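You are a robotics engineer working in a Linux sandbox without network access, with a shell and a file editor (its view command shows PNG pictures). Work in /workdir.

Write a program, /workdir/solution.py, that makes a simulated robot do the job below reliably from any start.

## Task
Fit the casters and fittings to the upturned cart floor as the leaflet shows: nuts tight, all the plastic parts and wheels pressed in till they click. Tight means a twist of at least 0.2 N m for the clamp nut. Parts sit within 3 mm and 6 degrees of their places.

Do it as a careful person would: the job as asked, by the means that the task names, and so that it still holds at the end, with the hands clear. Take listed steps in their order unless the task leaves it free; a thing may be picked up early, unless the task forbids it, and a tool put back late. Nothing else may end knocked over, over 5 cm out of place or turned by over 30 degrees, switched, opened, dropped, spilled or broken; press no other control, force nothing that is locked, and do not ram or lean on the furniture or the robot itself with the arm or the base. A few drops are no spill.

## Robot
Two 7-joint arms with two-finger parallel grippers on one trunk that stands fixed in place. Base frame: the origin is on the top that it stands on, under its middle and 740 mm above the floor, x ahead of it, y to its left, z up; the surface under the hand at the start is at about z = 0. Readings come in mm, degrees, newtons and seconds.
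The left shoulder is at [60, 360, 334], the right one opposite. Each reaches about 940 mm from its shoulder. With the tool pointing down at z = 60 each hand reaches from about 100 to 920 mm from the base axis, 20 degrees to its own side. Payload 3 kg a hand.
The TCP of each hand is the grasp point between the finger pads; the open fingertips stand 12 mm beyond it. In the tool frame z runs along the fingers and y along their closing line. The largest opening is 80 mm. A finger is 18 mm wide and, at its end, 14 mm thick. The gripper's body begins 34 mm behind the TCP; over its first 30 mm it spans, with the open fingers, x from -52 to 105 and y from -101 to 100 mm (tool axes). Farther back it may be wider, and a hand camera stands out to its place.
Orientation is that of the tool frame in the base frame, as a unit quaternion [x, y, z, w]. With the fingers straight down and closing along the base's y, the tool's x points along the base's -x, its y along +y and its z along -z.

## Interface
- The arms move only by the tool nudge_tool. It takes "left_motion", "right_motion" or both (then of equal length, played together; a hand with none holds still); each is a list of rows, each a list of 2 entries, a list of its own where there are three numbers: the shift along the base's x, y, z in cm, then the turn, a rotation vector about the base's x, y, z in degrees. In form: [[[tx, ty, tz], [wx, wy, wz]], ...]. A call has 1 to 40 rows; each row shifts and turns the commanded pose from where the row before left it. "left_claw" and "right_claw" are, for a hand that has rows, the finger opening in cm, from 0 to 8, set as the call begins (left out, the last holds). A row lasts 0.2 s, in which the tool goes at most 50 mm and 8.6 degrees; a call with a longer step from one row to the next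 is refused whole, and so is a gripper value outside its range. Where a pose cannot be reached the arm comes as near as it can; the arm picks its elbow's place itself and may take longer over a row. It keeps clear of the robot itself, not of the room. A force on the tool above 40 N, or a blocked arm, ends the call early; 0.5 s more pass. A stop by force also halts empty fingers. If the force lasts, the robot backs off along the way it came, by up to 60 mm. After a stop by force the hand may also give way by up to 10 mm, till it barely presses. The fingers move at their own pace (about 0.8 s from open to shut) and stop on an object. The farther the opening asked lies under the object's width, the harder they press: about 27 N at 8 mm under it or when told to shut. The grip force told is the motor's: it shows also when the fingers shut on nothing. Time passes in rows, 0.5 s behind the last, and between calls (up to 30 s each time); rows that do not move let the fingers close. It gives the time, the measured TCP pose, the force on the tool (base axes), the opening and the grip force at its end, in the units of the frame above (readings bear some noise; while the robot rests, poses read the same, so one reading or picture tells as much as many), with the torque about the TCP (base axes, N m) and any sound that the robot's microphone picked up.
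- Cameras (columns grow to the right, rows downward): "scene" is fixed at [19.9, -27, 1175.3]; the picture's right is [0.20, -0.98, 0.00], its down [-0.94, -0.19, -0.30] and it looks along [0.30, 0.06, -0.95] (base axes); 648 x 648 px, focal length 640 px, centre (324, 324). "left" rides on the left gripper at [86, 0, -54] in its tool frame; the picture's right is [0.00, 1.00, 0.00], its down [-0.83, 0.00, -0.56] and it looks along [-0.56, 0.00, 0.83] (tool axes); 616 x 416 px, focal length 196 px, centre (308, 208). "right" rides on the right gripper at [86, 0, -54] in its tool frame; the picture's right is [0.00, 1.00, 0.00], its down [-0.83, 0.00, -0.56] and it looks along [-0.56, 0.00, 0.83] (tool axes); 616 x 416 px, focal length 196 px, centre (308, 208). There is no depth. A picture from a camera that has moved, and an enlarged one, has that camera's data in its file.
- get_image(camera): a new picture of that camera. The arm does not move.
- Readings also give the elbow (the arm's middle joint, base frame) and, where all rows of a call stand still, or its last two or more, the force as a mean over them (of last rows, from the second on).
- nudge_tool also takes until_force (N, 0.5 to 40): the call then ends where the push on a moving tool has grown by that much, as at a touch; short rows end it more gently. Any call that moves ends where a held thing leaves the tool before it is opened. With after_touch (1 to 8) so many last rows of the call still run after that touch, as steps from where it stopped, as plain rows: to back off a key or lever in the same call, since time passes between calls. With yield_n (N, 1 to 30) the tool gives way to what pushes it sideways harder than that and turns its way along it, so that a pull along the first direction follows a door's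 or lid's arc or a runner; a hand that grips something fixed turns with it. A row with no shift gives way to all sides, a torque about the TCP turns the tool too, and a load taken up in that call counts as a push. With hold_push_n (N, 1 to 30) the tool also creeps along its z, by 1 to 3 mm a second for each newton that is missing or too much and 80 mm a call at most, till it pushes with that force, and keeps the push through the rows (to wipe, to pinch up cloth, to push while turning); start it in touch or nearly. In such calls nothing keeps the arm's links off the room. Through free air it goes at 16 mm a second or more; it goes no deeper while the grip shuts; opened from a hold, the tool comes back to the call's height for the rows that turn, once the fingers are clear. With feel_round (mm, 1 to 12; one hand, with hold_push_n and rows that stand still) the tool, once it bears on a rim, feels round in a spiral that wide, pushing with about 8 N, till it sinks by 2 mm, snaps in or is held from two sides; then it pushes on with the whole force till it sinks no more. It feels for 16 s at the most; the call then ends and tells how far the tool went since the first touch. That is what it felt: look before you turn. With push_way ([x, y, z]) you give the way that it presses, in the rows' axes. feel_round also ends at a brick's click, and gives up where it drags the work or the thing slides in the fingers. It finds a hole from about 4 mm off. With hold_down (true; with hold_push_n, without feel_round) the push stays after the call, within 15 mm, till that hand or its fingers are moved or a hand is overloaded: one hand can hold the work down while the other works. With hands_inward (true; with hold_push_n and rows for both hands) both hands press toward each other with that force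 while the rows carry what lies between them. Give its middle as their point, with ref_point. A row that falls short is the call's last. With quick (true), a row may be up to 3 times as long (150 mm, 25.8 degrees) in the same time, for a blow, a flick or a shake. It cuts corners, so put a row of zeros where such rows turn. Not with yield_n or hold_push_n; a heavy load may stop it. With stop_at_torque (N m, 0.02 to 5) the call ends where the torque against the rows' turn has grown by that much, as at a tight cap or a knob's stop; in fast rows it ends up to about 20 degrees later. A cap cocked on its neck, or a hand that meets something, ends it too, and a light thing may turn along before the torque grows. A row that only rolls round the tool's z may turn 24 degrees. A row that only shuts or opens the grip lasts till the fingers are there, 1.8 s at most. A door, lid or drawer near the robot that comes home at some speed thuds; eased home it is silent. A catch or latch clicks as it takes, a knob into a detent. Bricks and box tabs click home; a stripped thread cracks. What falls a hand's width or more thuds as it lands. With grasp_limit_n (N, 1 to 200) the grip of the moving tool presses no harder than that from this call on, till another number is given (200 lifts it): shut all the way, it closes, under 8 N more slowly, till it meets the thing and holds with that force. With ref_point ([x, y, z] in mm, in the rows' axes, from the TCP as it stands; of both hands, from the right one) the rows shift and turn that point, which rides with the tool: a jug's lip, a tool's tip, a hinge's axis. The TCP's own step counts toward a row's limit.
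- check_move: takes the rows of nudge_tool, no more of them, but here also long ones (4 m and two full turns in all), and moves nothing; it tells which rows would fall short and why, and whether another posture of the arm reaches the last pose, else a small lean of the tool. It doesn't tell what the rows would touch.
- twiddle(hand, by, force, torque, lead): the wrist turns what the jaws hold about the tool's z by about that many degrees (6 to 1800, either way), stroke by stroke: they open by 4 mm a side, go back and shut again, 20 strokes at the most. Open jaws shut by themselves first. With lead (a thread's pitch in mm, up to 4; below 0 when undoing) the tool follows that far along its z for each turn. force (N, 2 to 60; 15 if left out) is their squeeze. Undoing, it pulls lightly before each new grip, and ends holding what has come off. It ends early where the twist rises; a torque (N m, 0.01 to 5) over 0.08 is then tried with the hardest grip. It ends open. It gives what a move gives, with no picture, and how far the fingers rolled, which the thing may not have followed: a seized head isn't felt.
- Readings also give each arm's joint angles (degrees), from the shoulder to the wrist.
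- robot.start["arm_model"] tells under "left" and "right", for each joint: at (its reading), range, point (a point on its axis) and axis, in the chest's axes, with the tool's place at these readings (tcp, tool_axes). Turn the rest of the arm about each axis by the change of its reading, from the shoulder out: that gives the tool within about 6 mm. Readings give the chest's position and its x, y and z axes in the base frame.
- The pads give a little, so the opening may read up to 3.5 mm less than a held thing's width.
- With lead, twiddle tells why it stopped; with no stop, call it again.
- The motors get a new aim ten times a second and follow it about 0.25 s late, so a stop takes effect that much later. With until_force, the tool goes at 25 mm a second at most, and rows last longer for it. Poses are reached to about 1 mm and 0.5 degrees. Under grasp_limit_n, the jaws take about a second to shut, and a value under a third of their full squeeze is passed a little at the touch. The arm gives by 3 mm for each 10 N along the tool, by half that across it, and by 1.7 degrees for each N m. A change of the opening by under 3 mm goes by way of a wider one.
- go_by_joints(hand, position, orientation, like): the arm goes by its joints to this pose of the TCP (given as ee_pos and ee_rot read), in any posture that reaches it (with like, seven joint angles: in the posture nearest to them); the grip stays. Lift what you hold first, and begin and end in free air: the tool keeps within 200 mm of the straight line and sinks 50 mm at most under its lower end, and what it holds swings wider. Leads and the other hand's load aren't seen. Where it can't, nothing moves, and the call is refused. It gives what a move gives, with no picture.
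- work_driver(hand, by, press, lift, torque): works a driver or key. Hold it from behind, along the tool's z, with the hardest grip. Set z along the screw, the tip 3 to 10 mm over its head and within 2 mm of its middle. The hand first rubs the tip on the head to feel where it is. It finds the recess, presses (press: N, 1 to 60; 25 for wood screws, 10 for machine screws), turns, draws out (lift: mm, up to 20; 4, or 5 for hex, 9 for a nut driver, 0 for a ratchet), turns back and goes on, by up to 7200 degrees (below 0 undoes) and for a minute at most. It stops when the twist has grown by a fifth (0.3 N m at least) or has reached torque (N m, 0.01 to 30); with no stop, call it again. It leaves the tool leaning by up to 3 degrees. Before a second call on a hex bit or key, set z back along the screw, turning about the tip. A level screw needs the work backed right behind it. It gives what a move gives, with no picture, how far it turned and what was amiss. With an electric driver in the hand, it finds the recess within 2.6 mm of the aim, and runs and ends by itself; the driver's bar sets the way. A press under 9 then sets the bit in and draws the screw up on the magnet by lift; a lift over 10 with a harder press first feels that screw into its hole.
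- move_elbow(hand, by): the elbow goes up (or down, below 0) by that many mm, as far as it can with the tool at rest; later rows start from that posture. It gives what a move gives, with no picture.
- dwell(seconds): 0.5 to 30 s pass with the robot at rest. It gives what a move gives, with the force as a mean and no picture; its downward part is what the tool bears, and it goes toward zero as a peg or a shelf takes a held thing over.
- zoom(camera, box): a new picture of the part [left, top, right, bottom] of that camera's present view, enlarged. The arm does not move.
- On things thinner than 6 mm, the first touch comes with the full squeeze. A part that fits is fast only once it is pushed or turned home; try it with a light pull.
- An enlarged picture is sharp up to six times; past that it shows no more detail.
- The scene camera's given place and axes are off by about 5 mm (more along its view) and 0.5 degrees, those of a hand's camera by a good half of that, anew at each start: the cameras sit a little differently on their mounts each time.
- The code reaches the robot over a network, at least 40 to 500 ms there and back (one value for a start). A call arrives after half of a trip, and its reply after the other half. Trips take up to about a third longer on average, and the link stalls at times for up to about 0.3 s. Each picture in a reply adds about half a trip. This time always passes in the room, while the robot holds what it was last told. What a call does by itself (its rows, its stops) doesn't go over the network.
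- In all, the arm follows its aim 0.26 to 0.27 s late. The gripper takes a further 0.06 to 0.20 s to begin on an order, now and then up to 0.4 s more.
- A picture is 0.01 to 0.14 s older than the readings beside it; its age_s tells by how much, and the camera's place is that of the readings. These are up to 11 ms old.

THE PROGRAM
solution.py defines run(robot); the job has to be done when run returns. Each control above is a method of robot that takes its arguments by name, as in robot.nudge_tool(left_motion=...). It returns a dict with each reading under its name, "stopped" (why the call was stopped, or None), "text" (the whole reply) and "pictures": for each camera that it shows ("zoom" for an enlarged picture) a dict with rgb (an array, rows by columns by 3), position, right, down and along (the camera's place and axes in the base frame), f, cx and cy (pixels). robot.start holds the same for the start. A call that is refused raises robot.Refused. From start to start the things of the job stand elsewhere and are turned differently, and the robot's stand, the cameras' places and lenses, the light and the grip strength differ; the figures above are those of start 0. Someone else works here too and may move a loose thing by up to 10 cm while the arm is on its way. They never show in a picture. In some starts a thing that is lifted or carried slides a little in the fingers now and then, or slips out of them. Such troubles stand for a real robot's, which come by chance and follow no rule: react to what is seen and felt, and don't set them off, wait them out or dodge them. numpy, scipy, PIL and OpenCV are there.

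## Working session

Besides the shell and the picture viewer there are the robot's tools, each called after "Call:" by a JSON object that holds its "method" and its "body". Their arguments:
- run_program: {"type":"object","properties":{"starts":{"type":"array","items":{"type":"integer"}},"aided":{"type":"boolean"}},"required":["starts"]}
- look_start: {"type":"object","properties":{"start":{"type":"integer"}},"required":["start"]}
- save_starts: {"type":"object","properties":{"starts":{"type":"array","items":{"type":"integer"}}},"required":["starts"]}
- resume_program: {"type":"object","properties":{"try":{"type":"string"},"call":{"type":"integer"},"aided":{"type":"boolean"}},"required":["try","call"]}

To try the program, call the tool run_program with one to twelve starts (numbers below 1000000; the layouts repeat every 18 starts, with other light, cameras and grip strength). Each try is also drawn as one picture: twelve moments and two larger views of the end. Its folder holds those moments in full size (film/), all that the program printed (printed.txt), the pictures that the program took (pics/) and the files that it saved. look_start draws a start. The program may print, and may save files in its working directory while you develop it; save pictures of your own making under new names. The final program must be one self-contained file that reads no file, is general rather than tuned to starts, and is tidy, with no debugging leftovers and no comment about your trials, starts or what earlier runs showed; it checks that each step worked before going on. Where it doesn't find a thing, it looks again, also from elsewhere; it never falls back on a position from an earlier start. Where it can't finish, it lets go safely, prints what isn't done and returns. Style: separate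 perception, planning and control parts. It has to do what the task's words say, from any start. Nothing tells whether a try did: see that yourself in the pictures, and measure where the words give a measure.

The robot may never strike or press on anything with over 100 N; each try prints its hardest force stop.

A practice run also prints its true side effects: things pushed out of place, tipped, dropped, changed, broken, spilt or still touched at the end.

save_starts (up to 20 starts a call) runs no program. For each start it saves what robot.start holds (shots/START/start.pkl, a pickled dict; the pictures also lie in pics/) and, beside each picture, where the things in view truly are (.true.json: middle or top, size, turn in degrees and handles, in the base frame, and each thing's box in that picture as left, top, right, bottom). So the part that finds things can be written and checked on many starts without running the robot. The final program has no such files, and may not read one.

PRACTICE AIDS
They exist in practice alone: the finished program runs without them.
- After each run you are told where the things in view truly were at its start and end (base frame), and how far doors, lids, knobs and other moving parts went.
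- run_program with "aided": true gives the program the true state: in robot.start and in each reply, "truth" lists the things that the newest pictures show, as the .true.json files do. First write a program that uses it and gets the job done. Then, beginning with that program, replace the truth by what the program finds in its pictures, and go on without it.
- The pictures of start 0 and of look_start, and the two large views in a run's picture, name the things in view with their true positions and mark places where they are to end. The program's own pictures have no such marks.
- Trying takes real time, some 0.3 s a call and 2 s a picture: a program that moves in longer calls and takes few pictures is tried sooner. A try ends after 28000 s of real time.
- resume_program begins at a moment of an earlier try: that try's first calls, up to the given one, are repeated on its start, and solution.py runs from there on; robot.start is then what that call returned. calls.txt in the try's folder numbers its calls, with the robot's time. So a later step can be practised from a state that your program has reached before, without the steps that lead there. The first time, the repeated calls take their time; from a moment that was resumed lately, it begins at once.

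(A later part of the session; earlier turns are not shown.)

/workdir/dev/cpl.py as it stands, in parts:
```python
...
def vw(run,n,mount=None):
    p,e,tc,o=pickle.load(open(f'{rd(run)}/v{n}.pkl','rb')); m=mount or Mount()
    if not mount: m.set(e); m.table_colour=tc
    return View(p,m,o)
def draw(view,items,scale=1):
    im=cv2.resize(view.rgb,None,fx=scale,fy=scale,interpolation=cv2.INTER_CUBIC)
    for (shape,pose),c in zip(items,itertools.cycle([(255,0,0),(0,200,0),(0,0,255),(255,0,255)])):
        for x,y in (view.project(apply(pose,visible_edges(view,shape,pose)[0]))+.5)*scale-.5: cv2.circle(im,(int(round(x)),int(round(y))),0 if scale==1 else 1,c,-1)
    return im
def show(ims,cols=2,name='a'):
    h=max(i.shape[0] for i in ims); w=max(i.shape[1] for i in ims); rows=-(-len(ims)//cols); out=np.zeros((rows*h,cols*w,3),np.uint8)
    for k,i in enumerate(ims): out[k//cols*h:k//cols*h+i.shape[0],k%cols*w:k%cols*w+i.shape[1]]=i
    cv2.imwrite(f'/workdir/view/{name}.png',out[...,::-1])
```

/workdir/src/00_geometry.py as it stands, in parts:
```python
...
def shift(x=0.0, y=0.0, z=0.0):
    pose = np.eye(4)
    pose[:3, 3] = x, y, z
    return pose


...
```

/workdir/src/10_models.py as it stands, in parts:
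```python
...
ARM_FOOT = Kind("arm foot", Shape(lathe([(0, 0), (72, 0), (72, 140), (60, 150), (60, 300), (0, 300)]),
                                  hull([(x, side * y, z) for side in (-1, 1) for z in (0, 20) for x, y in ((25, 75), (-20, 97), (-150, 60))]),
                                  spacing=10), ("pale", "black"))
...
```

Call:
{"method": "run_program", "body": {"starts": [1,3,5,6,8,9]}}

```text
start 1: the program ran to its end; ended at 626 s after 269 calls; force stops 0; side effects: none; picture: runs/037_start1/film.png
truly, at the start (base frame, mm): axle rail middle [421.0, 393.0, 7.0], turned -79.0 degrees; axle rail middle [522.0, 443.0, 7.0], turned 95.0 degrees; caster fork middle [203.0, 244.0, 20.0], turned 3.0 degrees; caster fork middle [206.0, 99.0, 20.0], turned 73.0 degrees; caster fork middle [291.0, 435.0, 20.0], turned 175.0 degrees; caster fork middle [262.0, 574.0, 20.0], turned 21.0 degrees; canister ring middle [493.0, -142.0, 14.0], turned -93.0 degrees; door catch middle [657.0, -186.0, 13.0], turned 144.0 degrees; door catch middle [572.0, -348.0, 13.0], turned 162.0 degrees; pivot bush middle [503.0, -365.0, 12.0], turned 35.0 degrees; pivot bush middle [168.0, -347.0, 12.0], turned -2.0 degrees; clamp nut middle [210.0, -197.0, 11.0], turned 47.0 degrees; clamp nut middle [288.0, -101.0, 11.0], turned 165.0 degrees; clamp nut middle [479.0, -435.0, 11.0], turned 98.0 degrees; small wheel middle [274.0, -395.0, 25.0], turned -145.0 degrees; small wheel middle [138.0, -160.0, 25.0], turned -6.0 degrees
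truly, at the end (base frame, mm): axle rail middle [421.0, 393.0, 7.0], turned -79.0 degrees; axle rail middle [522.0, 443.0, 7.0], turned 95.0 degrees; caster fork middle [203.0, 244.0, 20.0], turned 3.0 degrees; caster fork middle [206.0, 99.0, 20.0], turned 73.0 degrees; caster fork middle [291.0, 435.0, 20.0], turned 175.0 degrees; caster fork middle [262.0, 574.0, 20.0], turned 21.0 degrees; canister ring middle [427.0, 96.0, 23.0], turned -124.0 degrees; door catch middle [309.0, 60.0, 20.0], turned -89.0 degrees; door catch middle [309.0, 132.0, 20.0], turned 88.0 degrees; pivot bush middle [309.0, 216.0, 19.0], turned 7.0 degrees; pivot bush middle [168.0, -347.0, 12.0], turned -2.0 degrees; clamp nut middle [210.0, -197.0, 11.0], turned 47.0 degrees; clamp nut middle [288.0, -101.0, 11.0], turned 165.0 degrees; clamp nut middle [479.0, -435.0, 11.0], turned 98.0 degrees; clamp nut middle [126.0, 22.0, 11.0], turned -119.0 degrees; small wheel middle [628.0, -373.0, 25.0], turned -90.0 degrees
Trying again: the fingers met something on the way down to the pivot bush.
Trying again: the fingers met something on the way down to the pivot bush.
EXC Trouble("a pivot bush can't be fitted")
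fitted 4 calls 269 sim 466 real 819 cpu 335 rss 427

start 3: the program ran to its end; ended at 3375 s after 1268 calls; force stops 0; side effects: none; picture: runs/037_start3/film.png
truly, at the start (base frame, mm): axle rail middle [400.0, 418.0, 7.0], turned -91.0 degrees; axle rail middle [272.0, 623.0, 7.0], turned -168.0 degrees; caster fork middle [182.0, 366.0, 20.0], turned 168.0 degrees; caster fork middle [231.0, 241.0, 20.0], turned -65.0 degrees; caster fork middle [256.0, 367.0, 20.0], turned -20.0 degrees; caster fork middle [521.0, 453.0, 20.0], turned 57.0 degrees; canister ring middle [433.0, -113.0, 14.0], turned -68.0 degrees; door catch middle [571.0, -198.0, 13.0], turned 2.0 degrees; door catch middle [656.0, -196.0, 13.0], turned -114.0 degrees; pivot bush middle [510.0, -254.0, 20.0], turned 78.0 degrees; pivot bush middle [189.0, -209.0, 9.0], turned 58.0 degrees; clamp nut middle [72.0, -63.0, 11.0], turned -176.0 degrees; clamp nut middle [219.0, 22.0, 11.0], turned 180.0 degrees; clamp nut middle [197.0, -150.0, 11.0], turned -11.0 degrees; clamp nut middle [313.0, -355.0, 11.0], turned 109.0 degrees; small wheel middle [241.0, 107.0, 25.0], turned -39.0 degrees
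truly, at the end (base frame, mm): axle rail middle [502.0, 96.0, 24.0], turned -90.0 degrees; axle rail middle [352.0, 95.0, 24.0], turned 90.0 degrees; caster fork middle [352.0, 10.0, 39.0], turned 180.0 degrees; caster fork middle [502.0, 9.0, 39.0], turned 180.0 degrees; caster fork middle [353.0, 181.0, 39.0], turned 0.0 degrees; caster fork middle [502.0, 182.0, 39.0], turned 0.0 degrees; canister ring middle [427.0, 96.0, 23.0], turned -83.0 degrees; door catch middle [309.0, 132.0, 20.0], turned 90.0 degrees; door catch middle [309.0, 60.0, 20.0], turned -91.0 degrees; pivot bush middle [309.0, 216.0, 19.0], turned 29.0 degrees; pivot bush middle [309.0, -24.0, 19.0], turned 165.0 degrees; clamp nut middle [352.0, 41.0, 33.0], turned 175.0 degrees; clamp nut middle [502.0, 151.0, 33.0], turned -61.0 degrees; clamp nut middle [502.0, 41.0, 33.0], turned 26.0 degrees; clamp nut middle [352.0, 151.0, 33.0], turned 31.0 degrees; small wheel middle [353.0, 205.0, 51.0], turned -180.0 degrees
Trying again: the door catch is not where it was.
Trying again: the pivot bush is not in the fingers.
Trying again: the right hand finds no way.
Trying again: the caster fork is not in the fingers.
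Trying again: the caster fork is not in the fingers.
Trying again: the caster fork is not in the fingers.
Trying again: the right hand finds no way.
Trying again: the caster fork is not in the fingers.
Trying again: the caster fork is not in the fingers.
Trying again: the right hand finds no way.
Trying again: the fingers met something on the way down to the wheel.
All parts are fitted.
fitted 19 calls 1268 sim 3375 real 2792 cpu 343 rss 381

start 5: the program ran to its end; ended at 2094 s after 768 calls; force stops 0; side effects: none; picture: runs/037_start5/film.png
truly, at the start (base frame, mm): axle rail middle [399.0, 354.0, 7.0], turned -92.0 degrees; axle rail middle [461.0, 358.0, 7.0], turned -90.0 degrees; caster fork middle [304.0, 218.0, 20.0], turned -38.0 degrees; caster fork middle [268.0, 346.0, 20.0], turned -164.0 degrees; caster fork middle [567.0, 372.0, 20.0], turned 49.0 degrees; caster fork middle [305.0, 462.0, 20.0], turned -99.0 degrees; canister ring middle [462.0, -171.0, 14.0], turned -36.0 degrees; door catch middle [245.0, -350.0, 13.0], turned -83.0 degrees; door catch middle [363.0, -467.0, 13.0], turned 53.0 degrees; pivot bush middle [400.0, -411.0, 12.0], turned 102.0 degrees; pivot bush middle [328.0, -109.0, 12.0], turned -24.0 degrees; clamp nut middle [164.0, 71.0, 11.0], turned 126.0 degrees; clamp nut middle [455.0, -448.0, 11.0], turned -113.0 degrees; clamp nut middle [177.0, -129.0, 11.0], turned -46.0 degrees; small wheel middle [240.0, 36.0, 25.0], turned 8.0 degrees; small wheel middle [140.0, -43.0, 25.0], turned 163.0 degrees
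truly, at the end (base frame, mm): axle rail middle [352.0, 47.0, 24.0], turned -90.0 degrees; axle rail middle [502.0, 46.0, 24.0], turned -90.0 degrees; caster fork middle [502.0, -40.0, 39.0], turned 180.0 degrees; caster fork middle [351.0, -39.0, 39.0], turned 180.0 degrees; caster fork middle [503.0, 133.0, 39.0], turned 0.0 degrees; caster fork middle [352.0, 131.0, 39.0], turned 0.0 degrees; canister ring middle [427.0, 46.0, 23.0], turned -19.0 degrees; door catch middle [309.0, 10.0, 20.0], turned -90.0 degrees; door catch middle [309.0, 82.0, 20.0], turned 90.0 degrees; pivot bush middle [309.0, -74.0, 19.0], turned 164.0 degrees; pivot bush middle [309.0, 166.0, 19.0], turned -144.0 degrees; clamp nut middle [502.0, -9.0, 33.0], turned 19.0 degrees; clamp nut middle [502.0, 101.0, 33.0], turned -24.0 degrees; clamp nut middle [152.0, -432.0, 11.0], turned 146.0 degrees; clamp nut middle [352.0, 101.0, 33.0], turned 164.0 degrees; small wheel middle [240.0, 36.0, 25.0], turned 8.0 degrees
Trying again: it is unclear how the caster fork sits in the fingers.
Trying again: the fingers met something on the way down to the caster fork.
Trying again: the caster fork is not where it was.
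Trying again: the caster fork is not in the fingers.
Trying again: the caster fork has slid too far in the fingers.
EXC Trouble("a clamp nut can't be fitted")
fitted 14 calls 768 sim 1672 real 2002 cpu 580 rss 400

start 6: the program ran to its end; ended at 1898 s after 836 calls; force stops 0; side effects: none; picture: runs/037_start6/film.png
truly, at the start (base frame, mm): axle rail middle [375.0, 374.0, 7.0], turned -79.0 degrees; axle rail middle [536.0, 428.0, 7.0], turned -66.0 degrees; caster fork middle [265.0, 266.0, 20.0], turned -118.0 degrees; caster fork middle [387.0, 564.0, 20.0], turned -103.0 degrees; caster fork middle [189.0, 460.0, 20.0], turned 145.0 degrees; canister ring middle [454.0, -186.0, 14.0], turned -90.0 degrees; door catch middle [584.0, -360.0, 13.0], turned -140.0 degrees; door catch middle [374.0, -119.0, 13.0], turned -74.0 degrees; pivot bush middle [365.0, -468.0, 12.0], turned -80.0 degrees; clamp nut middle [118.0, 6.0, 11.0], turned 112.0 degrees; clamp nut middle [359.0, -257.0, 11.0], turned 107.0 degrees; clamp nut middle [249.0, -118.0, 11.0], turned -171.0 degrees; clamp nut middle [539.0, -221.0, 11.0], turned -76.0 degrees; small wheel middle [342.0, -195.0, 25.0], turned 127.0 degrees; small wheel middle [357.0, -368.0, 25.0], turned 64.0 degrees; small wheel middle [246.0, -49.0, 25.0], turned 36.0 degrees
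truly, at the end (base frame, mm): axle rail middle [352.0, 45.0, 24.0], turned -90.0 degrees; axle rail middle [501.0, 46.0, 24.0], turned -90.0 degrees; caster fork middle [352.0, 131.0, 39.0], turned 0.0 degrees; caster fork middle [501.0, -41.0, 39.0], turned 179.0 degrees; caster fork middle [501.0, 131.0, 39.0], turned 0.0 degrees; caster fork middle [352.0, -40.0, 39.0], turned 180.0 degrees; canister ring middle [427.0, 46.0, 23.0], turned -120.0 degrees; door catch middle [309.0, 82.0, 20.0], turned 90.0 degrees; door catch middle [309.0, 10.0, 20.0], turned 90.0 degrees; pivot bush middle [309.0, 166.0, 19.0], turned -93.0 degrees; clamp nut middle [502.0, -9.0, 33.0], turned -13.0 degrees; clamp nut middle [352.0, 101.0, 33.0], turned 31.0 degrees; clamp nut middle [352.0, -9.0, 33.0], turned 113.0 degrees; clamp nut middle [502.0, 101.0, 33.0], turned -80.0 degrees; small wheel middle [500.0, -65.0, 51.0], turned 180.0 degrees; small wheel middle [352.0, 155.0, 51.0], turned -180.0 degrees
Trying again: the clamp nut is not where it was.
Trying again: the right hand finds no way.
Trying again: the right hand finds no way.
Trying again: the right hand finds no way.
Trying again: the right hand finds no way.
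Trying again: the right hand finds no way.
Trying again: the right hand finds no way.
Trying again: the right hand finds no way.
Trying again: the right hand finds no way.
Trying again: the right hand finds no way.
Trying again: the right hand finds no way.
Trying again: the right hand finds no way.
Trying again: the right hand finds no way.
EXC Trouble("a wheel can't be fitted")
fitted 18 calls 836 sim 1898 real 1596 cpu 164 rss 361

start 8: the program ran to its end; ended at 456 s after 172 calls; force stops 0; side effects: none; picture: runs/037_start8/film.png
truly, at the start (base frame, mm): axle rail middle [392.0, 401.0, 7.0], turned -91.0 degrees; axle rail middle [461.0, 308.0, 7.0], turned -90.0 degrees; caster fork middle [176.0, 66.0, 20.0], turned -104.0 degrees; caster fork middle [555.0, 335.0, 20.0], turned -18.0 degrees; caster fork middle [131.0, 225.0, 20.0], turned -23.0 degrees; caster fork middle [277.0, 214.0, 20.0], turned 161.0 degrees; canister ring middle [440.0, -237.0, 14.0], turned -83.0 degrees; door catch middle [233.0, -520.0, 13.0], turned 52.0 degrees; door catch middle [281.0, -296.0, 8.0], turned -87.0 degrees; pivot bush middle [179.0, -317.0, 12.0], turned 178.0 degrees; pivot bush middle [646.0, -343.0, 12.0], turned -115.0 degrees; clamp nut middle [474.0, -493.0, 11.0], turned 11.0 degrees; clamp nut middle [196.0, -18.0, 11.0], turned -61.0 degrees; clamp nut middle [552.0, -252.0, 11.0], turned 28.0 degrees; clamp nut middle [345.0, -257.0, 11.0], turned 52.0 degrees; small wheel middle [648.0, -270.0, 25.0], turned -72.0 degrees
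truly, at the end (base frame, mm): axle rail middle [392.0, 401.0, 7.0], turned -91.0 degrees; axle rail middle [461.0, 308.0, 7.0], turned -90.0 degrees; caster fork middle [176.0, 66.0, 20.0], turned -104.0 degrees; caster fork middle [555.0, 335.0, 20.0], turned -18.0 degrees; caster fork middle [131.0, 225.0, 20.0], turned -23.0 degrees; caster fork middle [277.0, 214.0, 20.0], turned 161.0 degrees; canister ring middle [427.0, -4.0, 23.0], turned -146.0 degrees; door catch middle [590.0, -426.0, 8.0], turned 87.0 degrees; door catch middle [281.0, -296.0, 8.0], turned -87.0 degrees; pivot bush middle [179.0, -317.0, 12.0], turned 178.0 degrees; pivot bush middle [646.0, -343.0, 12.0], turned -115.0 degrees; clamp nut middle [474.0, -493.0, 11.0], turned 11.0 degrees; clamp nut middle [196.0, -18.0, 11.0], turned -61.0 degrees; clamp nut middle [552.0, -252.0, 11.0], turned 28.0 degrees; clamp nut middle [345.0, -257.0, 11.0], turned 52.0 degrees; small wheel middle [648.0, -270.0, 25.0], turned -72.0 degrees
Trying again: the door catch is not where it was.
Trying again: the right hand finds no way.
Trying again: the right hand finds no way.
Trying again: the right hand finds no way.
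Trying again: the right hand finds no way.
Trying again: the right hand finds no way.
Trying again: the right hand finds no way.
Trying again: the right hand finds no way.
Trying again: the right hand finds no way.
Trying again: the right hand finds no way.
Trying again: the right hand finds no way.
Trying again: the right hand finds no way.
EXC Trouble("a door catch can't be fitted")
fitted 1 calls 172 sim 456 real 581 cpu 243 rss 355

start 9: the program ran to its end; ended at 2054 s after 955 calls; force stops 0; side effects: none; picture: runs/037_start9/film.png
truly, at the start (base frame, mm): axle rail middle [376.0, 406.0, 7.0], turned -95.0 degrees; axle rail middle [495.0, 382.0, 7.0], turned -86.0 degrees; caster fork middle [148.0, 165.0, 20.0], turned -79.0 degrees; caster fork middle [166.0, 54.0, 20.0], turned -66.0 degrees; caster fork middle [271.0, 316.0, 20.0], turned 64.0 degrees; caster fork middle [188.0, 508.0, 20.0], turned -162.0 degrees; canister ring middle [482.0, -104.0, 14.0], turned 153.0 degrees; door catch middle [99.0, -239.0, 13.0], turned 151.0 degrees; door catch middle [375.0, -187.0, 13.0], turned 179.0 degrees; pivot bush middle [519.0, -363.0, 12.0], turned -143.0 degrees; pivot bush middle [672.0, -223.0, 12.0], turned 19.0 degrees; clamp nut middle [256.0, -69.0, 11.0], turned 1.0 degrees; clamp nut middle [184.0, -185.0, 11.0], turned 8.0 degrees; clamp nut middle [364.0, -60.0, 11.0], turned -89.0 degrees; clamp nut middle [417.0, -357.0, 11.0], turned 71.0 degrees; small wheel middle [433.0, 86.0, 25.0], turned -154.0 degrees
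truly, at the end (base frame, mm): axle rail middle [352.0, 97.0, 24.0], turned 90.0 degrees; axle rail middle [502.0, 96.0, 24.0], turned -90.0 degrees; caster fork middle [351.0, 183.0, 39.0], turned 0.0 degrees; caster fork middle [501.0, 182.0, 39.0], turned 0.0 degrees; caster fork middle [503.0, 10.0, 39.0], turned -180.0 degrees; caster fork middle [352.0, 9.0, 39.0], turned -180.0 degrees; canister ring middle [427.0, 96.0, 23.0], turned 135.0 degrees; door catch middle [309.0, 60.0, 20.0], turned 90.0 degrees; door catch middle [309.0, 132.0, 20.0], turned 90.0 degrees; pivot bush middle [309.0, -24.0, 19.0], turned -13.0 degrees; pivot bush middle [309.0, 216.0, 19.0], turned 138.0 degrees; clamp nut middle [502.0, 151.0, 33.0], turned 138.0 degrees; clamp nut middle [352.0, 41.0, 33.0], turned -29.0 degrees; clamp nut middle [502.0, 41.0, 33.0], turned 8.0 degrees; clamp nut middle [352.0, 151.0, 33.0], turned -105.0 degrees; small wheel middle [501.0, 206.0, 51.0], turned -180.0 degrees
Trying again: the ring is not where it was.
All parts are fitted.
fitted 19 calls 955 sim 2054 real 1785 cpu 172 rss 516
```

```bash
cd /workdir; echo "--- 1"; ./L 037_start1 195 | grep -v "nudge\| [lr] [0-9]* \[" | cut -c1-200 | head -50; echo "--- 8"; ./L 037_start8 60 | grep -v " [lr] [0-9]* \[" | cut -c1-220 | head -60
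```

```text
--- 1
[196 t359] > look_anew [ 628.14 -373.32 24.86]
[196 t359] > look_at [ 628.14 -373.32 15. ],240,190,-0.01,20
[200 t362] > look_at [ 628.14 -373.32 15. ],240,190,119.99,20
[204 t369] = near clamp nut q0.64 clamp nut@[ 478.2 -435.7 10.8]L0 was [ 478.7 -434.8 10.8]
[204 t369] > take_stock [.,.]
[204 t369] = find_parts wheel 1 [[0.69,wheel@[ 628.3 -373.8 24.9]L0]]
[204 t369] CP pivot bush [308.88 -24.5 7. ]
[204 t369] > set_aside pivot bush@[ 167. -347.3 11.9]L0,<right c38 w18 p6.0,6.0 o0 to(373.4,-402.0,29.4 y0.0 p60.0)>
[210 t390] = near pivot bush q0.81 pivot bush@[ 168.2 -347.1 11.9]L0 was [ 167. -347.3 11.9]
[210 t390] CP pivot bush [308.88 -24.5 7. ]
[210 t390] > set_aside pivot bush@[ 168.2 -347.1 11.9]L0,<right c38 w18 p6.0,6.0 o0 to(372.1,-402.0,28.6 y0.0 p60.0)>
[216 t400] = near pivot bush q0.81 pivot bush@[ 168.1 -347.1 11.9]L0 was [ 168.2 -347.1 11.9]
[219 t403] ! set_aside TROUBLE the fingers met something on the way down to the pivot bush
[219 t403] PRINT Trying again: the fingers met something on the way down to the pivot bush.
[219 t403] > recover pivot bush,(308.9,-24.5,7.0 y0.1 p180.0)
[220 t404] > look_anew [ 168.22 -347.08 11.9 ]
[220 t404] > look_at [ 168.22 -347.08 15. ],240,190,0.00,20
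[224 t408] > look_at [ 168.22 -347.08 15. ],240,190,120.00,20
[228 t412] = near clamp nut q0.68 clamp nut@[ 210.1 -197.1 10.8]L0 was [ 208.8 -197.5 10.8]
[228 t412] > take_stock [.,.]
[228 t412] = find_parts pivot bush 1 [[0.82,pivot bush@[ 167.7 -346.9 11.9]L0],[0.11,pivot bush@[ 63.3 -273.6 8.6]L1]]
[228 t412] CP pivot bush [308.88 -24.5 7. ]
[228 t412] > set_aside pivot bush@[ 167.7 -346.9 11.9]L0,<left c45 w18 p6.0,6.0 o0 to(635.9,-246.0,28.6 y180.0 p60.0)>
[231 t428] check left left hand would fall short: row 1 (row 1: the arm would meet the robots body; short by 40.0 mm and 3.0 degrees; another posture of the arm reaches the last pose)
[232 t428] check left left hand would fall short: row 1 (row 1: joint 6 at its end (1 is at the shoulder); short by 93.0 mm and 12.0 degrees; another posture of the arm reaches the last pose
[237 t438] = near pivot bush q0.82 pivot bush@[ 168.5 -346.9 11.9]L0 was [ 167.7 -346.9 11.9]
[240 t441] ! set_aside TROUBLE the fingers met something on the way down to the pivot bush
[240 t441] PRINT Trying again: the fingers met something on the way down to the pivot bush.
[240 t441] > recover pivot bush,(308.9,-24.5,7.0 y0.1 p180.0)
[241 t442] > look_anew [ 167.68 -346.86 11.9 ]
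[241 t442] > look_at [ 167.68 -346.86 15. ],240,190,0.00,20
[245 t445] > look_at [ 167.68 -346.86 15. ],240,190,120.00,20
[249 t450] = near wheel q0.71 wheel@[ 137.9 -160.3 24.9]L0 was [ 137.6 -160.2 24.9]
[249 t450] = near clamp nut q0.75 clamp nut@[ 210.3 -196.7 10.8]L0 was [ 210.1 -197.1 10.8]
[249 t450] > take_stock [.,.]
[249 t450] = find_parts pivot bush 1 [[0.86,pivot bush@[ 168.1 -346.6 11.9]L0],[0.15,pivot bush@[ 62.8 -279.9 9. ]L2]]
[249 t450] CP pivot bush [308.88 -24.5 7. ]
[249 t450] > set_aside pivot bush@[ 168.1 -346.6 11.9]L0,<right c81 w18 p6.0,6.0 o0 to(374.7,-402.0,30.1 y0.0 p60.0)>
[252 t466] check right right hand would fall short: row 1 (row 1: the arm would meet the robots body; short by 16.0 mm and 2.0 degrees; no clear posture reaches the last pose from here; it d
[252 t466] CP pivot bush [308.88 -24.5 7. ]
[252 t466] > set_aside pivot bush@[ 168.1 -346.6 11.9]L0,<right c118 w18 p6.0,6.0 o0 to(374.7,-402.0,30.1 y0.0 p60.0)>
[253 t466] check right right hand would fall short: row 1 (row 1: the arm would meet the robots body; short by 16.0 mm and 2.0 degrees; no clear posture reaches the last pose from here; it d
[253 t466] CP pivot bush [308.88 -24.5 7. ]
[253 t466] > set_aside pivot bush@[ 168.1 -346.6 11.9]L0,<right c158 w18 p6.0,6.0 o0 to(374.7,-402.0,30.1 y0.0 p60.0)>
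[254 t466] check right right hand would fall short: row 1 (row 1: the arm would meet the robots body; short by 16.0 mm and 2.0 degrees; no clear posture reaches the last pose from here; it d
[254 t466] CP pivot bush [308.88 -24.5 7. ]
[254 t466] > set_aside pivot bush@[ 168.1 -346.6 11.9]L0,<right c198 w18 p6.0,6.0 o0 to(374.7,-402.0,30.1 y0.0 p60.0)>
[255 t466] check right right hand would fall short: row 1 (row 1: the arm would meet the robots body; short by 16.0 mm and 2.0 degrees; no clear posture reaches the last pose from here; it d
[255 t466] CP pivot bush [308.88 -24.5 7. ]
[255 t466] > set_aside pivot bush@[ 168.1 -346.6 11.9]L0,<right c238 w18 p6.0,6.0 o0 to(374.7,-402.0,30.1 y0.0 p60.0)>
--- 8
[62 t138] = near ring q0.67 ring@[ 440. -237.4 14. ]L0 was [ 439.6 -236.7 14. ]
[70 t150] > insert (427.1,-3.9,9.0 y0.0 p180.0)
[76 t156] = in_hand ring q0.77 [-2.15 -0.48 0.37 0.13 0.24 0.13]
[81 t167] CP door catch [308.98 32.05 7. ]
[81 t167] > set_aside door catch@[ 233.3 -519.5 12.4]L0,<right c34 w16 p6.0,6.0 o0 to(624.0,-470.3,20.4 y90.0 p50.0)>
[87 t184] = near door catch q0.78 door catch@[ 233.4 -519.5 12.4]L0 was [ 233.3 -519.5 12.4]
[99 t202] = in_hand door catch q0.75 [ 0.04 0.02 0.08 -0. -0.04 0.01]
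[104 t212] > look_anew [ 624.19 -479.53 12.81]
[104 t212] > look_at [ 624.19 -479.53 15. ],240,190,89.82,20
[108 t215] > look_at [ 624.19 -479.53 15. ],240,190,209.82,20
[113 t228] = near clamp nut q0.68 clamp nut@[ 473.2 -493. 10.8]L0 was [ 473.8 -492.7 10.8]
[113 t228] = near clamp nut q0.66 clamp nut@[ 552.4 -252. 10.8]L0 was [ 552.1 -251.4 10.8]
[113 t228] > take_stock [.,.]
[113 t228] = find_parts door catch 1 [[0.65,door catch@[ 625.7 -480.2 12.4]L0]]
[113 t228] CP door catch [308.98 32.05 7. ]
[113 t228] > fit door catch@[ 625.7 -480.2 12.4]L0,<right c3 w38 p6.0,6.0 o0 to(309.0,32.0,32.9 y-180.0 p0.0)>,(309.0,32.0,7.0 y90.0 p180.0)
[115 t228] check right right hand would fall short: row 1 (row 1: joint 7 at its end (1 is at the shoulder); short by 284.0 mm and 23.0 degrees; another posture of the arm reaches the last p
[119 t242] = near door catch q0.00 False was [ 625.7 -480.2 12.4]
[119 t242] ! fit TROUBLE the door catch is not where it was
[119 t242] PRINT Trying again: the door catch is not where it was.
[119 t242] > recover door catch,(309.0,32.0,7.0 y90.0 p180.0)
[120 t244] > look_anew [ 625.7 -480.24 12.35]
[120 t244] > look_at [ 625.7 -480.24 15. ],240,190,-0.46,20
[124 t247] > look_at [ 625.7 -480.24 15. ],240,190,119.54,20
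[128 t254] = near wheel q0.72 wheel@[ 647.7 -270. 24.9]L0 was [ 647.6 -269. 24.9]
[128 t254] = near clamp nut q0.69 clamp nut@[ 552.1 -251.2 10.8]L0 was [ 552.4 -252. 10.8]
[128 t254] = near pivot bush q0.78 pivot bush@[ 646.1 -342.4 11.9]L0 was [ 646. -342.7 11.9]
[128 t254] > take_stock [.,.]
[128 t254] = find_parts door catch 1 [[0.54,door catch@[ 590.3 -426.4 8.2]L2]]
[128 t254] CP door catch [308.98 32.05 7. ]
[128 t254] > set_aside door catch@[ 590.3 -426.4 8.2]L2,<right c28 w38 p6.0,6.0 o0 to(624.0,-470.4,27.6 y90.0 p60.0)>
[130 t254] > ease right
[132 t278] go_by r 0 {hand: right} (632.2,-488.9,199.5 y119.8 p14.8) F [1.1, 0.2, 0.4] M [0.0, -0.04, 0.01] w 80.1 
[132 t278] ! set_aside TROUBLE the right hand finds no way
[132 t278] PRINT Trying again: the right hand finds no way.
[132 t278] > recover door catch,(309.0,32.0,7.0 y90.0 p180.0)
[132 t278] CP door catch [308.98 32.05 7. ]
[132 t278] > set_aside door catch@[ 590.3 -426.4 8.2]L2,<right c68 w38 p6.0,6.0 o0 to(624.0,-470.4,27.6 y90.0 p60.0)>
[134 t278] > ease right
[136 t298] go_by r 0 {hand: right} (632.4,-488.4,200.4 y120.0 p14.8) F [0.2, 0.7, -0.8] M [0.01, -0.01, 0.02] w 80.1 
[136 t298] ! set_aside TROUBLE the right hand finds no way
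[136 t298] PRINT Trying again: the right hand finds no way.
[136 t298] > recover door catch,(309.0,32.0,7.0 y90.0 p180.0)
[136 t298] CP door catch [308.98 32.05 7. ]
[136 t298] > set_aside door catch@[ 590.3 -426.4 8.2]L2,<right c108 w38 p6.0,6.0 o0 to(624.0,-470.4,27.6 y90.0 p60.0)>
[138 t298] > ease right
[140 t318] go_by r 0 {hand: right} (632.4,-488.4,200.5 y120.0 p14.8) F [-0.4, 1.3, 0.5] M [0.0, -0.01, -0.03] w 80.1 
[140 t318] ! set_aside TROUBLE the right hand finds no way
[140 t318] PRINT Trying again: the right hand finds no way.
[140 t318] > recover door catch,(309.0,32.0,7.0 y90.0 p180.0)
[140 t318] CP door catch [308.98 32.05 7. ]
[140 t318] > set_aside door catch@[ 590.3 -426.4 8.2]L2,<right c148 w38 p6.0,6.0 o0 to(624.0,-470.4,27.6 y90.0 p60.0)>
[142 t318] > ease right
[144 t334] go_by r 0 {hand: right} (632.4,-488.4,200.4 y120.0 p14.8) F [-0.4, 0.0, -0.1] M [-0.01, -0.02, 0.0] w 80.1 
[144 t334] ! set_aside TROUBLE the right hand finds no way
[144 t334] PRINT Trying again: the right hand finds no way.
[144 t334] > recover door catch,(309.0,32.0,7.0 y90.0 p180.0)
[144 t334] CP door catch [308.98 32.05 7. ]
[144 t334] > set_aside door catch@[ 590.3 -426.4 8.2]L2,<right c188 w38 p6.0,6.0 o0 to(624.0,-470.4,27.6 y90.0 p60.0)>
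[146 t334] > ease right
```

```bash
cd /workdir && echo "--- 1"; W=300 ./L 037_start1 204 219 | cut -c1-260;  W=400 ./L 037_start1 231 240; W=500 ./L 037_start1 252 252; echo "--- 8"; W=200 ./L 037_start8 100 132 | grep -v "^.*= near"
```

```text
--- 1
[204 t369] = near clamp nut q0.64 clamp nut@[ 478.2 -435.7 10.8]L0 was [ 478.7 -434.8 10.8]
[204 t369] > take_stock [.,.]
[204 t369] = find_parts wheel 1 [[0.69,wheel@[ 628.3 -373.8 24.9]L0]]
[204 t369] CP pivot bush [308.88 -24.5 7. ]
[204 t369] > set_aside pivot bush@[ 167. -347.3 11.9]L0,<right c38 w18 p6.0,6.0 o0 to(373.4,-402.0,29.4 y0.0 p60.0)>
[208 t389] r 24 [-459.98 35.25 -78.42] {claw: 8.0} (173.5,-347.3,87.9 y-0.1 p60.0) F [-0.2, 0.6, 0.3] M [0.02, 0.02, -0.01] w 79.8 
[209 t390] r 1 [0. 0. 0.] (173.9,-347.7,88.1 y-0.1 p59.9) F [0.1, 0.2, -0.6] M [-0.03, 0.01, 0.01] w 79.8 
[210 t390] = near pivot bush q0.81 pivot bush@[ 168.2 -347.1 11.9]L0 was [ 167. -347.3 11.9]
[210 t390] CP pivot bush [308.88 -24.5 7. ]
[210 t390] > set_aside pivot bush@[ 168.2 -347.1 11.9]L0,<right c38 w18 p6.0,6.0 o0 to(372.1,-402.0,28.6 y0.0 p60.0)>
[214 t399] r 1 [-1.54 0.62 0.53] {claw: 8.0} (171.9,-346.5,89.1 y0.0 p59.9) F [-0.4, 0.7, 0.2] M [0.04, -0.01, 0.0] w 79.8 
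[215 t400] r 1 [0. 0. 0.] (172.0,-346.6,89.0 y-0.1 p59.9) F [0.1, -0.6, -0.2] M [0.0, 0.03, -0.01] w 79.8 
[216 t400] = near pivot bush q0.81 pivot bush@[ 168.1 -347.1 11.9]L0 was [ 168.2 -347.1 11.9]
[218 t402] r 1 [ 0.28 -0.48 -0.37] {claw: 3.0} (172.3,-348.0,88.2 y-0.0 p60.0) F [1.4, -1.3, -0.6] M [0.01, 0.02, 0.03] w 30.2 
[219 t403] r 9 [ -0.02 0.92 -42.4 ] {uf: 4} (172.5,-347.6,81.7 y-0.0 p60.0) F [0.2, -0.4, -0.3] M [0.02, -0.02, -0.03] w 30.2 TOUCH 3 ( 
[219 t403] ! set_aside TROUBLE the fingers met something on the way down to the pivot bush
[219 t403] PRINT Trying again: the fingers met something on the way down to the pivot bush.
[219 t403] > recover pivot bush,(308.9,-24.5,7.0 y0.1 p180.0)
[231 t428] check left left hand would fall short: row 1 (row 1: the arm would meet the robots body; short by 40.0 mm and 3.0 degrees; another posture of the arm reaches the last pose)
[232 t428] check left left hand would fall short: row 1 (row 1: joint 6 at its end (1 is at the shoulder); short by 93.0 mm and 12.0 degrees; another posture of the arm reaches the last pose)
[234 t436] l 40 [ -95.49 -1010.24 -240.42] {claw: 8.0} (195.1,-311.2,98.8 y2.7 p57.2) F [0.3, 0.3, 0.8] M [-0.04, -0.01, 0.02] w 80.0 
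[235 t437] l 1 [-23.09 -35.72 -10.45] {claw: 8.0} (172.2,-346.6,91.0 y-0.4 p59.9) F [1.1, -0.3, -0.5] M [0.0, -0.01, 0.01] w 80.0 
[236 t438] l 1 [0. 0. 0.] (172.2,-346.4,90.6 y-0.4 p60.0) F [0.6, -0.7, 0.7] M [0.04, -0.03, 0.01] w 80.0 
[237 t438] = near pivot bush q0.82 pivot bush@[ 168.5 -346.9 11.9]L0 was [ 167.7 -346.9 11.9]
[239 t440] l 1 [ 0.49 -0.51 -1.97] {claw: 3.0} (172.4,-346.9,87.8 y0.0 p60.0) F [-0.2, -0.8, 0.4] M [0.0, 0.02, 0.02] w 30.3 
[240 t441] l 9 [ 0.29 -0.01 -42. ] {uf: 4} (172.6,-347.0,84.4 y-0.1 p60.0) F [1.1, -0.5, 0.3] M [0.03, 0.04, 0.01] w 30.3 stopped in row 3 (left hand): the arm was blocked (hand on the robots body); the commanded pose is now the measured one 
[240 t441] ! set_aside TROUBLE the fingers met something on the way down to the pivot bush
[240 t441] PRINT Trying again: the fingers met something on the way down to the pivot bush.
[240 t441] > recover pivot bush,(308.9,-24.5,7.0 y0.1 p180.0)
[252 t466] check right right hand would fall short: row 1 (row 1: the arm would meet the robots body; short by 16.0 mm and 2.0 degrees; no clear posture reaches the last pose from here; it does with the tool turned by [-7.0, 2.0, 13.0] degrees about the base axes)
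[252 t466] CP pivot bush [308.88 -24.5 7. ]
[252 t466] > set_aside pivot bush@[ 168.1 -346.6 11.9]L0,<right c118 w18 p6.0,6.0 o0 to(374.7,-402.0,30.1 y0.0 p60.0)>
--- 8
[100 t204] r 6 [ 0. 0. -9.] (624.5,-469.9,28.9 y89.8 p49.8) F [-1.0, -0.7, -0.1] M [0.02, 0.03, -0.01] w 15.7 
[101 t206] r 2 [ 0. 0. -2.] (624.3,-470.0,26.2 y89.8 p49.8) F [-0.3, 0.6, 0.8] M [0.02, 0.03, 0.01] w 15.7 
[102 t208] r 7 [-0.29 -0.24 -6.79] {uf: 2} (624.2,-469.8,20.9 y89.8 p49.8) F [-0.3, 0.6, 1.3] M [0.0, 0.01, 0.02] w 15.7 TOUCH 7 ( 
[103 t209] r 1 [0. 0. 0.] {claw: 2.77} (624.2,-469.8,20.8 y89.8 p50.3) F [0.0, 0.0, 0.1] M [-0.01, 0.03, 0.04] w 27.5 
[104 t212] r 3 [ 0. 0. 45.] {uf: 12} (623.8,-470.0,66.2 y89.8 p50.3) F [-0.2, -0.3, 0.9] M [0.0, 0.01, -0.01] w 27.5 
[104 t212] > look_anew [ 624.19 -479.53 12.81]
[104 t212] > look_at [ 624.19 -479.53 15. ],240,190,89.82,20
[106 t214] r 6 [ -1.34 -19.37 101.54] {claw: 8.0} (622.9,-489.4,167.7 y80.2 p14.7) F [-0.3, -1.3, -0.6] M [0.01, 0.01, -0.01] w 80.1 
[107 t215] r 2 [0. 0. 0.] (623.0,-489.4,167.7 y80.2 p14.8) F [0.1, 0.1, -0.1] M [-0.02, -0.02, 0.0] w 80.1 
[108 t215] > look_at [ 624.19 -479.53 15. ],240,190,209.82,20
[110 t225] r 40 [-17.49 -4.82 -2.15] {claw: 8.0} (605.2,-494.1,163.3 y-104.6 p21.2) F [0.4, -0.5, -0.4] M [0.01, -0.01, -0.03] w 80.1 
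[111 t227] r 8 [-4.21 -4.52 -0.43] {claw: 8.0} (601.0,-498.7,163.3 y-140.1 p30.1) F [0.2, 1.1, -0.4] M [-0.01, 0.02, 0.02] w 80.1 
[112 t228] r 2 [0. 0. 0.] (601.2,-499.0,162.3 y-140.2 p30.0) F [-0.4, 0.8, 1.0] M [-0.04, -0.01, -0.01] w 80.1 
[113 t228] > take_stock [.,.]
[113 t228] = find_parts door catch 1 [[0.65,door catch@[ 625.7 -480.2 12.4]L0]]
[113 t228] CP door catch [308.98 32.05 7. ]
[113 t228] > fit door catch@[ 625.7 -480.2 12.4]L0,<right c3 w38 p6.0,6.0 o0 to(309.0,32.0,32.9 y-180.0 p0.0)>,(309.0,32.0,7.0 y90.0 p180.0)
[115 t228] check right right hand would fall short: row 1 (row 1: joint 7 at its end (1 is at the shoulder); short by 284.0 mm and 23.0 degrees; another posture of the arm reaches the last pose)
[117 t241] r 24 [ 24.5 18.76 -76.4 ] {claw: 8.0} (625.5,-480.0,85.9 y-0.3 p-0.1) F [-0.1, -0.1, 0.7] M [-0.03, -0.01, -0.04] w 80.1 
[118 t242] r 1 [0. 0. 0.] (625.3,-480.1,85.8 y-0.5 p-0.1) F [-0.8, -0.8, -1.0] M [0.02, 0.01, 0.02] w 80.1 
[119 t242] ! fit TROUBLE the door catch is not where it was
[119 t242] PRINT Trying again: the door catch is not where it was.
[119 t242] > recover door catch,(309.0,32.0,7.0 y90.0 p180.0)
[120 t244] r 2 [ 0. 0. 24.2] {uf: 15} (624.9,-480.4,109.5 y-0.5 p-0.1) F [0.1, 0.4, 0.3] M [-0.02, 0.01, -0.02] w 80.1 
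[120 t244] > look_anew [ 625.7 -480.24 12.35]
[120 t244] > look_at [ 625.7 -480.24 15. ],240,190,-0.46,20
[122 t246] r 2 [-9.18 0.16 58.24] {claw: 8.0} (615.5,-480.4,167.7 y0.2 p14.7) F [-0.5, 0.1, 0.1] M [0.01, -0.01, 0.04] w 80.1 
[123 t247] r 2 [0. 0. 0.] (615.6,-480.4,167.8 y0.2 p14.9) F [0.0, 0.2, 0.6] M [0.0, -0.03, 0.0] w 80.1 
[124 t247] > look_at [ 625.7 -480.24 15. ],240,190,119.54,20
[126 t253] r 24 [15.09 -8.48 -0.06] {claw: 8.0} (632.0,-488.2,168.5 y120.2 p14.8) F [0.4, 0.6, -0.2] M [-0.04, -0.02, 0.01] w 80.1 
[127 t254] r 2 [0. 0. 0.] (632.1,-488.1,168.5 y120.0 p14.8) F [0.3, 0.4, -0.1] M [0.02, -0.01, 0.03] w 80.1 
[128 t254] > take_stock [.,.]
[128 t254] = find_parts door catch 1 [[0.54,door catch@[ 590.3 -426.4 8.2]L2]]
[128 t254] CP door catch [308.98 32.05 7. ]
[128 t254] > set_aside door catch@[ 590.3 -426.4 8.2]L2,<right c28 w38 p6.0,6.0 o0 to(624.0,-470.4,27.6 y90.0 p60.0)>
[130 t254] > ease right
[131 t277] r 1 [ 0. 0. 31.5] (631.4,-488.1,199.9 y120.0 p14.8) F [0.5, -1.3, 0.7] M [0.01, 0.06, 0.0] w 80.1 
[132 t278] go_by r 0 {hand: right} (632.2,-488.9,199.5 y119.8 p14.8) F [1.1, 0.2, 0.4] M [0.0, -0.04, 0.01] w 80.1 
[132 t278] ! set_aside TROUBLE the right hand finds no way
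[132 t278] PRINT Trying again: the right hand finds no way.
[132 t278] > recover door catch,(309.0,32.0,7.0 y90.0 p180.0)
[132 t278] CP door catch [308.98 32.05 7. ]
[132 t278] > set_aside door catch@[ 590.3 -426.4 8.2]L2,<right c68 w38 p6.0,6.0 o0 to(624.0,-470.4,27.6 y90.0 p60.0)>
```

```bash
cd /workdir && echo "--- 5"; ./L 037_start5 700 | grep -v " [lr] [0-9]* \[" | cut -c1-200 | tail -32; echo "--- 6";  W=330 ./L 037_start6 790 | grep -v " [lr] [0-9]* \[" | head -40
```

```text
--- 5
[759 t1672] check right right hand would fall short: row 1 (row 1: the arm would meet the robots body; short by 57.0 mm and 0.0 degrees; no clear posture reaches the last pose from here; it 
[759 t1672] CP clamp nut [352. -8.99 21.5 ]
[759 t1672] > set_aside clamp nut@[ 152.8 -431.9 10.8]L0,<right c640 w26 p6.0,6.0 o0 to(357.8,356.2,28.4 y-45.0 p60.0)>
[760 t1672] check right right hand would fall short: row 1 (row 1: the arm would meet the robots body; short by 57.0 mm and 0.0 degrees; no clear posture reaches the last pose from here; it 
[760 t1672] CP clamp nut [352. -8.99 21.5 ]
[760 t1672] > set_aside clamp nut@[ 152.8 -431.9 10.8]L0,<right c680 w26 p6.0,6.0 o0 to(357.8,356.2,28.4 y-45.0 p60.0)>
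[761 t1672] check right right hand would fall short: row 1 (row 1: the arm would meet the robots body; short by 57.0 mm and 0.0 degrees; no clear posture reaches the last pose from here; it 
[761 t1672] CP clamp nut [352. -8.99 21.5 ]
[761 t1672] > set_aside clamp nut@[ 152.8 -431.9 10.8]L0,<right c720 w26 p6.0,6.0 o0 to(357.8,356.2,28.4 y-45.0 p60.0)>
[762 t1672] check right right hand would fall short: row 1 (row 1: the arm would meet the robots body; short by 57.0 mm and 0.0 degrees; no clear posture reaches the last pose from here; it 
[762 t1672] CP clamp nut [352. -8.99 21.5 ]
[762 t1672] > set_aside clamp nut@[ 152.8 -431.9 10.8]L0,<right c760 w26 p6.0,6.0 o0 to(357.8,356.2,28.4 y-45.0 p60.0)>
[763 t1672] check right right hand would fall short: row 1 (row 1: the arm would meet the robots body; short by 57.0 mm and 0.0 degrees; no clear posture reaches the last pose from here; it 
[763 t1672] CP clamp nut [352. -8.99 21.5 ]
[763 t1672] > set_aside clamp nut@[ 152.8 -431.9 10.8]L0,<right c800 w26 p6.0,6.0 o0 to(357.8,356.2,28.4 y-45.0 p60.0)>
[764 t1672] check right right hand would fall short: row 1 (row 1: the arm would meet the robots body; short by 57.0 mm and 0.0 degrees; no clear posture reaches the last pose from here; it 
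[764 t1672] CP clamp nut [352. -8.99 21.5 ]
[764 t1672] > set_aside clamp nut@[ 152.8 -431.9 10.8]L0,<right c840 w26 p6.0,6.0 o0 to(357.8,356.2,28.4 y-45.0 p60.0)>
[765 t1672] check right right hand would fall short: row 1 (row 1: the arm would meet the robots body; short by 57.0 mm and 0.0 degrees; no clear posture reaches the last pose from here; it 
[765 t1672] CP clamp nut [352. -8.99 21.5 ]
[765 t1672] > set_aside clamp nut@[ 152.8 -431.9 10.8]L0,<right c880 w26 p6.0,6.0 o0 to(357.8,356.2,28.4 y-45.0 p60.0)>
[766 t1672] check right right hand would fall short: row 1 (row 1: the arm would meet the robots body; short by 57.0 mm and 0.0 degrees; no clear posture reaches the last pose from here; it 
[766 t1672] CP clamp nut [352. -8.99 21.5 ]
[766 t1672] > set_aside clamp nut@[ 152.8 -431.9 10.8]L0,<right c920 w26 p6.0,6.0 o0 to(357.8,356.2,28.4 y-45.0 p60.0)>
[767 t1672] check right right hand would fall short: row 1 (row 1: the arm would meet the robots body; short by 57.0 mm and 0.0 degrees; no clear posture reaches the last pose from here; it 
[767 t1672] CP clamp nut [352. -8.99 21.5 ]
[767 t1672] > set_aside clamp nut@[ 152.8 -431.9 10.8]L0,<right c960 w26 p6.0,6.0 o0 to(357.8,356.2,28.4 y-45.0 p60.0)>
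[768 t1672] check right right hand would fall short: row 1 (row 1: the arm would meet the robots body; short by 57.0 mm and 0.0 degrees; no clear posture reaches the last pose from here; it 
[768 t1672] PRINT EXC Trouble("a clamp nut cant be fitted")
[768 t1672] Traceback (most recent call last):
[768 t1672] mounts [array([-0.37, 1.37, -4.2 , 0.11, 0.11, 0.03]), array([-2.39, 0.97, 1.22, -0.15, -0.04, -0.13])]
[768 t1672] PRINT fitted 14 calls 768 sim 1672 real 2002 cpu 580 rss 400
--- 6
[790 t1848] > ease right
[792 t1853] go_by r 0 {hand: right} (351.3,154.1,199.7 y90.2 p0.2) F [0.2, 0.0, 0.0] M [0.0, 0.0, -0.01] w 32.4 
[792 t1853] ! fit TROUBLE the right hand finds no way
[792 t1853] PRINT Trying again: the right hand finds no way.
[792 t1853] > recover wheel,(351.6,-64.0,50.5 y179.9 p-90.0)
[792 t1853] CP wheel [351.64 -64.02 50.5 ]
[792 t1853] > fit wheel@[ 727.3 -265.5 24.9]L0,<right c94 w50 p6.0,3.5 o0 to(337.1,-65.8,57.1 y-0.1 p-35.0)>,(351.6,-64.0,50.5 y179.9 p-90.0)
[794 t1853] > ease right
[796 t1857] go_by r 0 {hand: right} (351.2,154.3,200.5 y90.2 p0.2) F [-0.6, -0.2, 0.0] M [0.0, 0.01, 0.0] w 32.4 
[796 t1857] ! fit TROUBLE the right hand finds no way
[796 t1857] PRINT Trying again: the right hand finds no way.
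[796 t1857] > recover wheel,(351.6,-64.0,50.5 y179.9 p-90.0)
[796 t1857] CP wheel [351.64 -64.02 50.5 ]
[796 t1857] > fit wheel@[ 727.3 -265.5 24.9]L0,<right c134 w50 p6.0,3.5 o0 to(337.1,-65.8,57.1 y-0.1 p-35.0)>,(351.6,-64.0,50.5 y179.9 p-90.0)
[798 t1857] > ease right
[800 t1861] go_by r 0 {hand: right} (351.2,154.3,200.5 y90.2 p0.2) F [0.1, 0.5, -0.2] M [0.02, -0.02, 0.0] w 32.4 
[800 t1861] ! fit TROUBLE the right hand finds no way
[800 t1861] PRINT Trying again: the right hand finds no way.
[800 t1861] > recover wheel,(351.6,-64.0,50.5 y179.9 p-90.0)
[800 t1861] CP wheel [351.64 -64.02 50.5 ]
[800 t1861] > fit wheel@[ 727.3 -265.5 24.9]L0,<right c174 w50 p6.0,3.5 o0 to(337.1,-65.8,57.1 y-0.1 p-35.0)>,(351.6,-64.0,50.5 y179.9 p-90.0)
[802 t1861] > ease right
[804 t1864] go_by r 0 {hand: right} (351.2,154.3,200.5 y90.2 p0.2) F [0.1, 0.4, 0.4] M [-0.01, -0.02, -0.02] w 32.4 
[804 t1864] ! fit TROUBLE the right hand finds no way
[804 t1864] PRINT Trying again: the right hand finds no way.
[804 t1864] > recover wheel,(351.6,-64.0,50.5 y179.9 p-90.0)
[804 t1864] CP wheel [351.64 -64.02 50.5 ]
[804 t1864] > fit wheel@[ 727.3 -265.5 24.9]L0,<right c214 w50 p6.0,3.5 o0 to(337.1,-65.8,57.1 y-0.1 p-35.0)>,(351.6,-64.0,50.5 y179.9 p-90.0)
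[806 t1864] > ease right
[808 t1868] go_by r 0 {hand: right} (351.2,154.3,200.5 y90.2 p0.2) F [0.2, 0.2, -1.0] M [-0.03, 0.03, 0.01] w 32.4 
[808 t1868] ! fit TROUBLE the right hand finds no way
[808 t1868] PRINT Trying again: the right hand finds no way.
[808 t1868] > recover wheel,(351.6,-64.0,50.5 y179.9 p-90.0)
[808 t1868] CP wheel [351.64 -64.02 50.5 ]
[808 t1868] > fit wheel@[ 727.3 -265.5 24.9]L0,<right c254 w50 p6.0,3.5 o0 to(337.1,-65.8,57.1 y-0.1 p-35.0)>,(351.6,-64.0,50.5 y179.9 p-90.0)
[810 t1868] > ease right
[812 t1872] go_by r 0 {hand: right} (351.2,154.3,200.5 y90.2 p0.2) F [-0.4, -0.5, 0.0] M [0.0, 0.0, 0.01] w 32.4 
[812 t1872] ! fit TROUBLE the right hand finds no way
[812 t1872] PRINT Trying again: the right hand finds no way.
[812 t1872] > recover wheel,(351.6,-64.0,50.5 y179.9 p-90.0)
```

```bash
cd /workdir && ls runs/037_start1/film runs/037_start1/pics | head -70; cd dev; export OMP_NUM_THREADS=1 OPENBLAS_NUM_THREADS=1; python - <<'E'
from cpl import *
ims=[]
for n in (216,224,228,237):
    v=vw('037_start1',n); ims.append(draw(v,[(ARM_FOOT.shape,shift(60,-360))]))
show(ims,2)
E
```

```text
runs/037_start1/film:
00_0s.png
01_29s.png
02_56s.png
03_106s.png
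04_134s.png
05_171s.png
06_213s.png
07_264s.png
08_347s.png
09_411s.png
10_517s.png
11_626s.png

runs/037_start1/pics:
000_left.json
000_left.png
000_right.json
000_right.png
000_scene.json
000_scene.png
003_left.json
003_left.png
004_right.json
004_right.png
007_left.json
007_left.png
008_right.json
008_right.png
010_left.json
010_left.png
011_right.json
011_right.png
014_left.json
014_left.png
015_right.json
015_right.png
024_zoom.json
024_zoom.png
029_zoom.json
029_zoom.png
034_zoom.json
034_zoom.png
038_zoom.json
038_zoom.png
046_zoom.json
046_zoom.png
050_zoom.json
050_zoom.png
055_zoom.json
055_zoom.png
059_zoom.json
059_zoom.png
067_zoom.json
067_zoom.png
077_zoom.json
077_zoom.png
094_zoom.json
094_zoom.png
109_zoom.json
109_zoom.png
123_zoom.json
123_zoom.png
142_zoom.json
142_zoom.png
156_zoom.json
156_zoom.png
170_zoom.json
170_zoom.png
183_zoom.json
```

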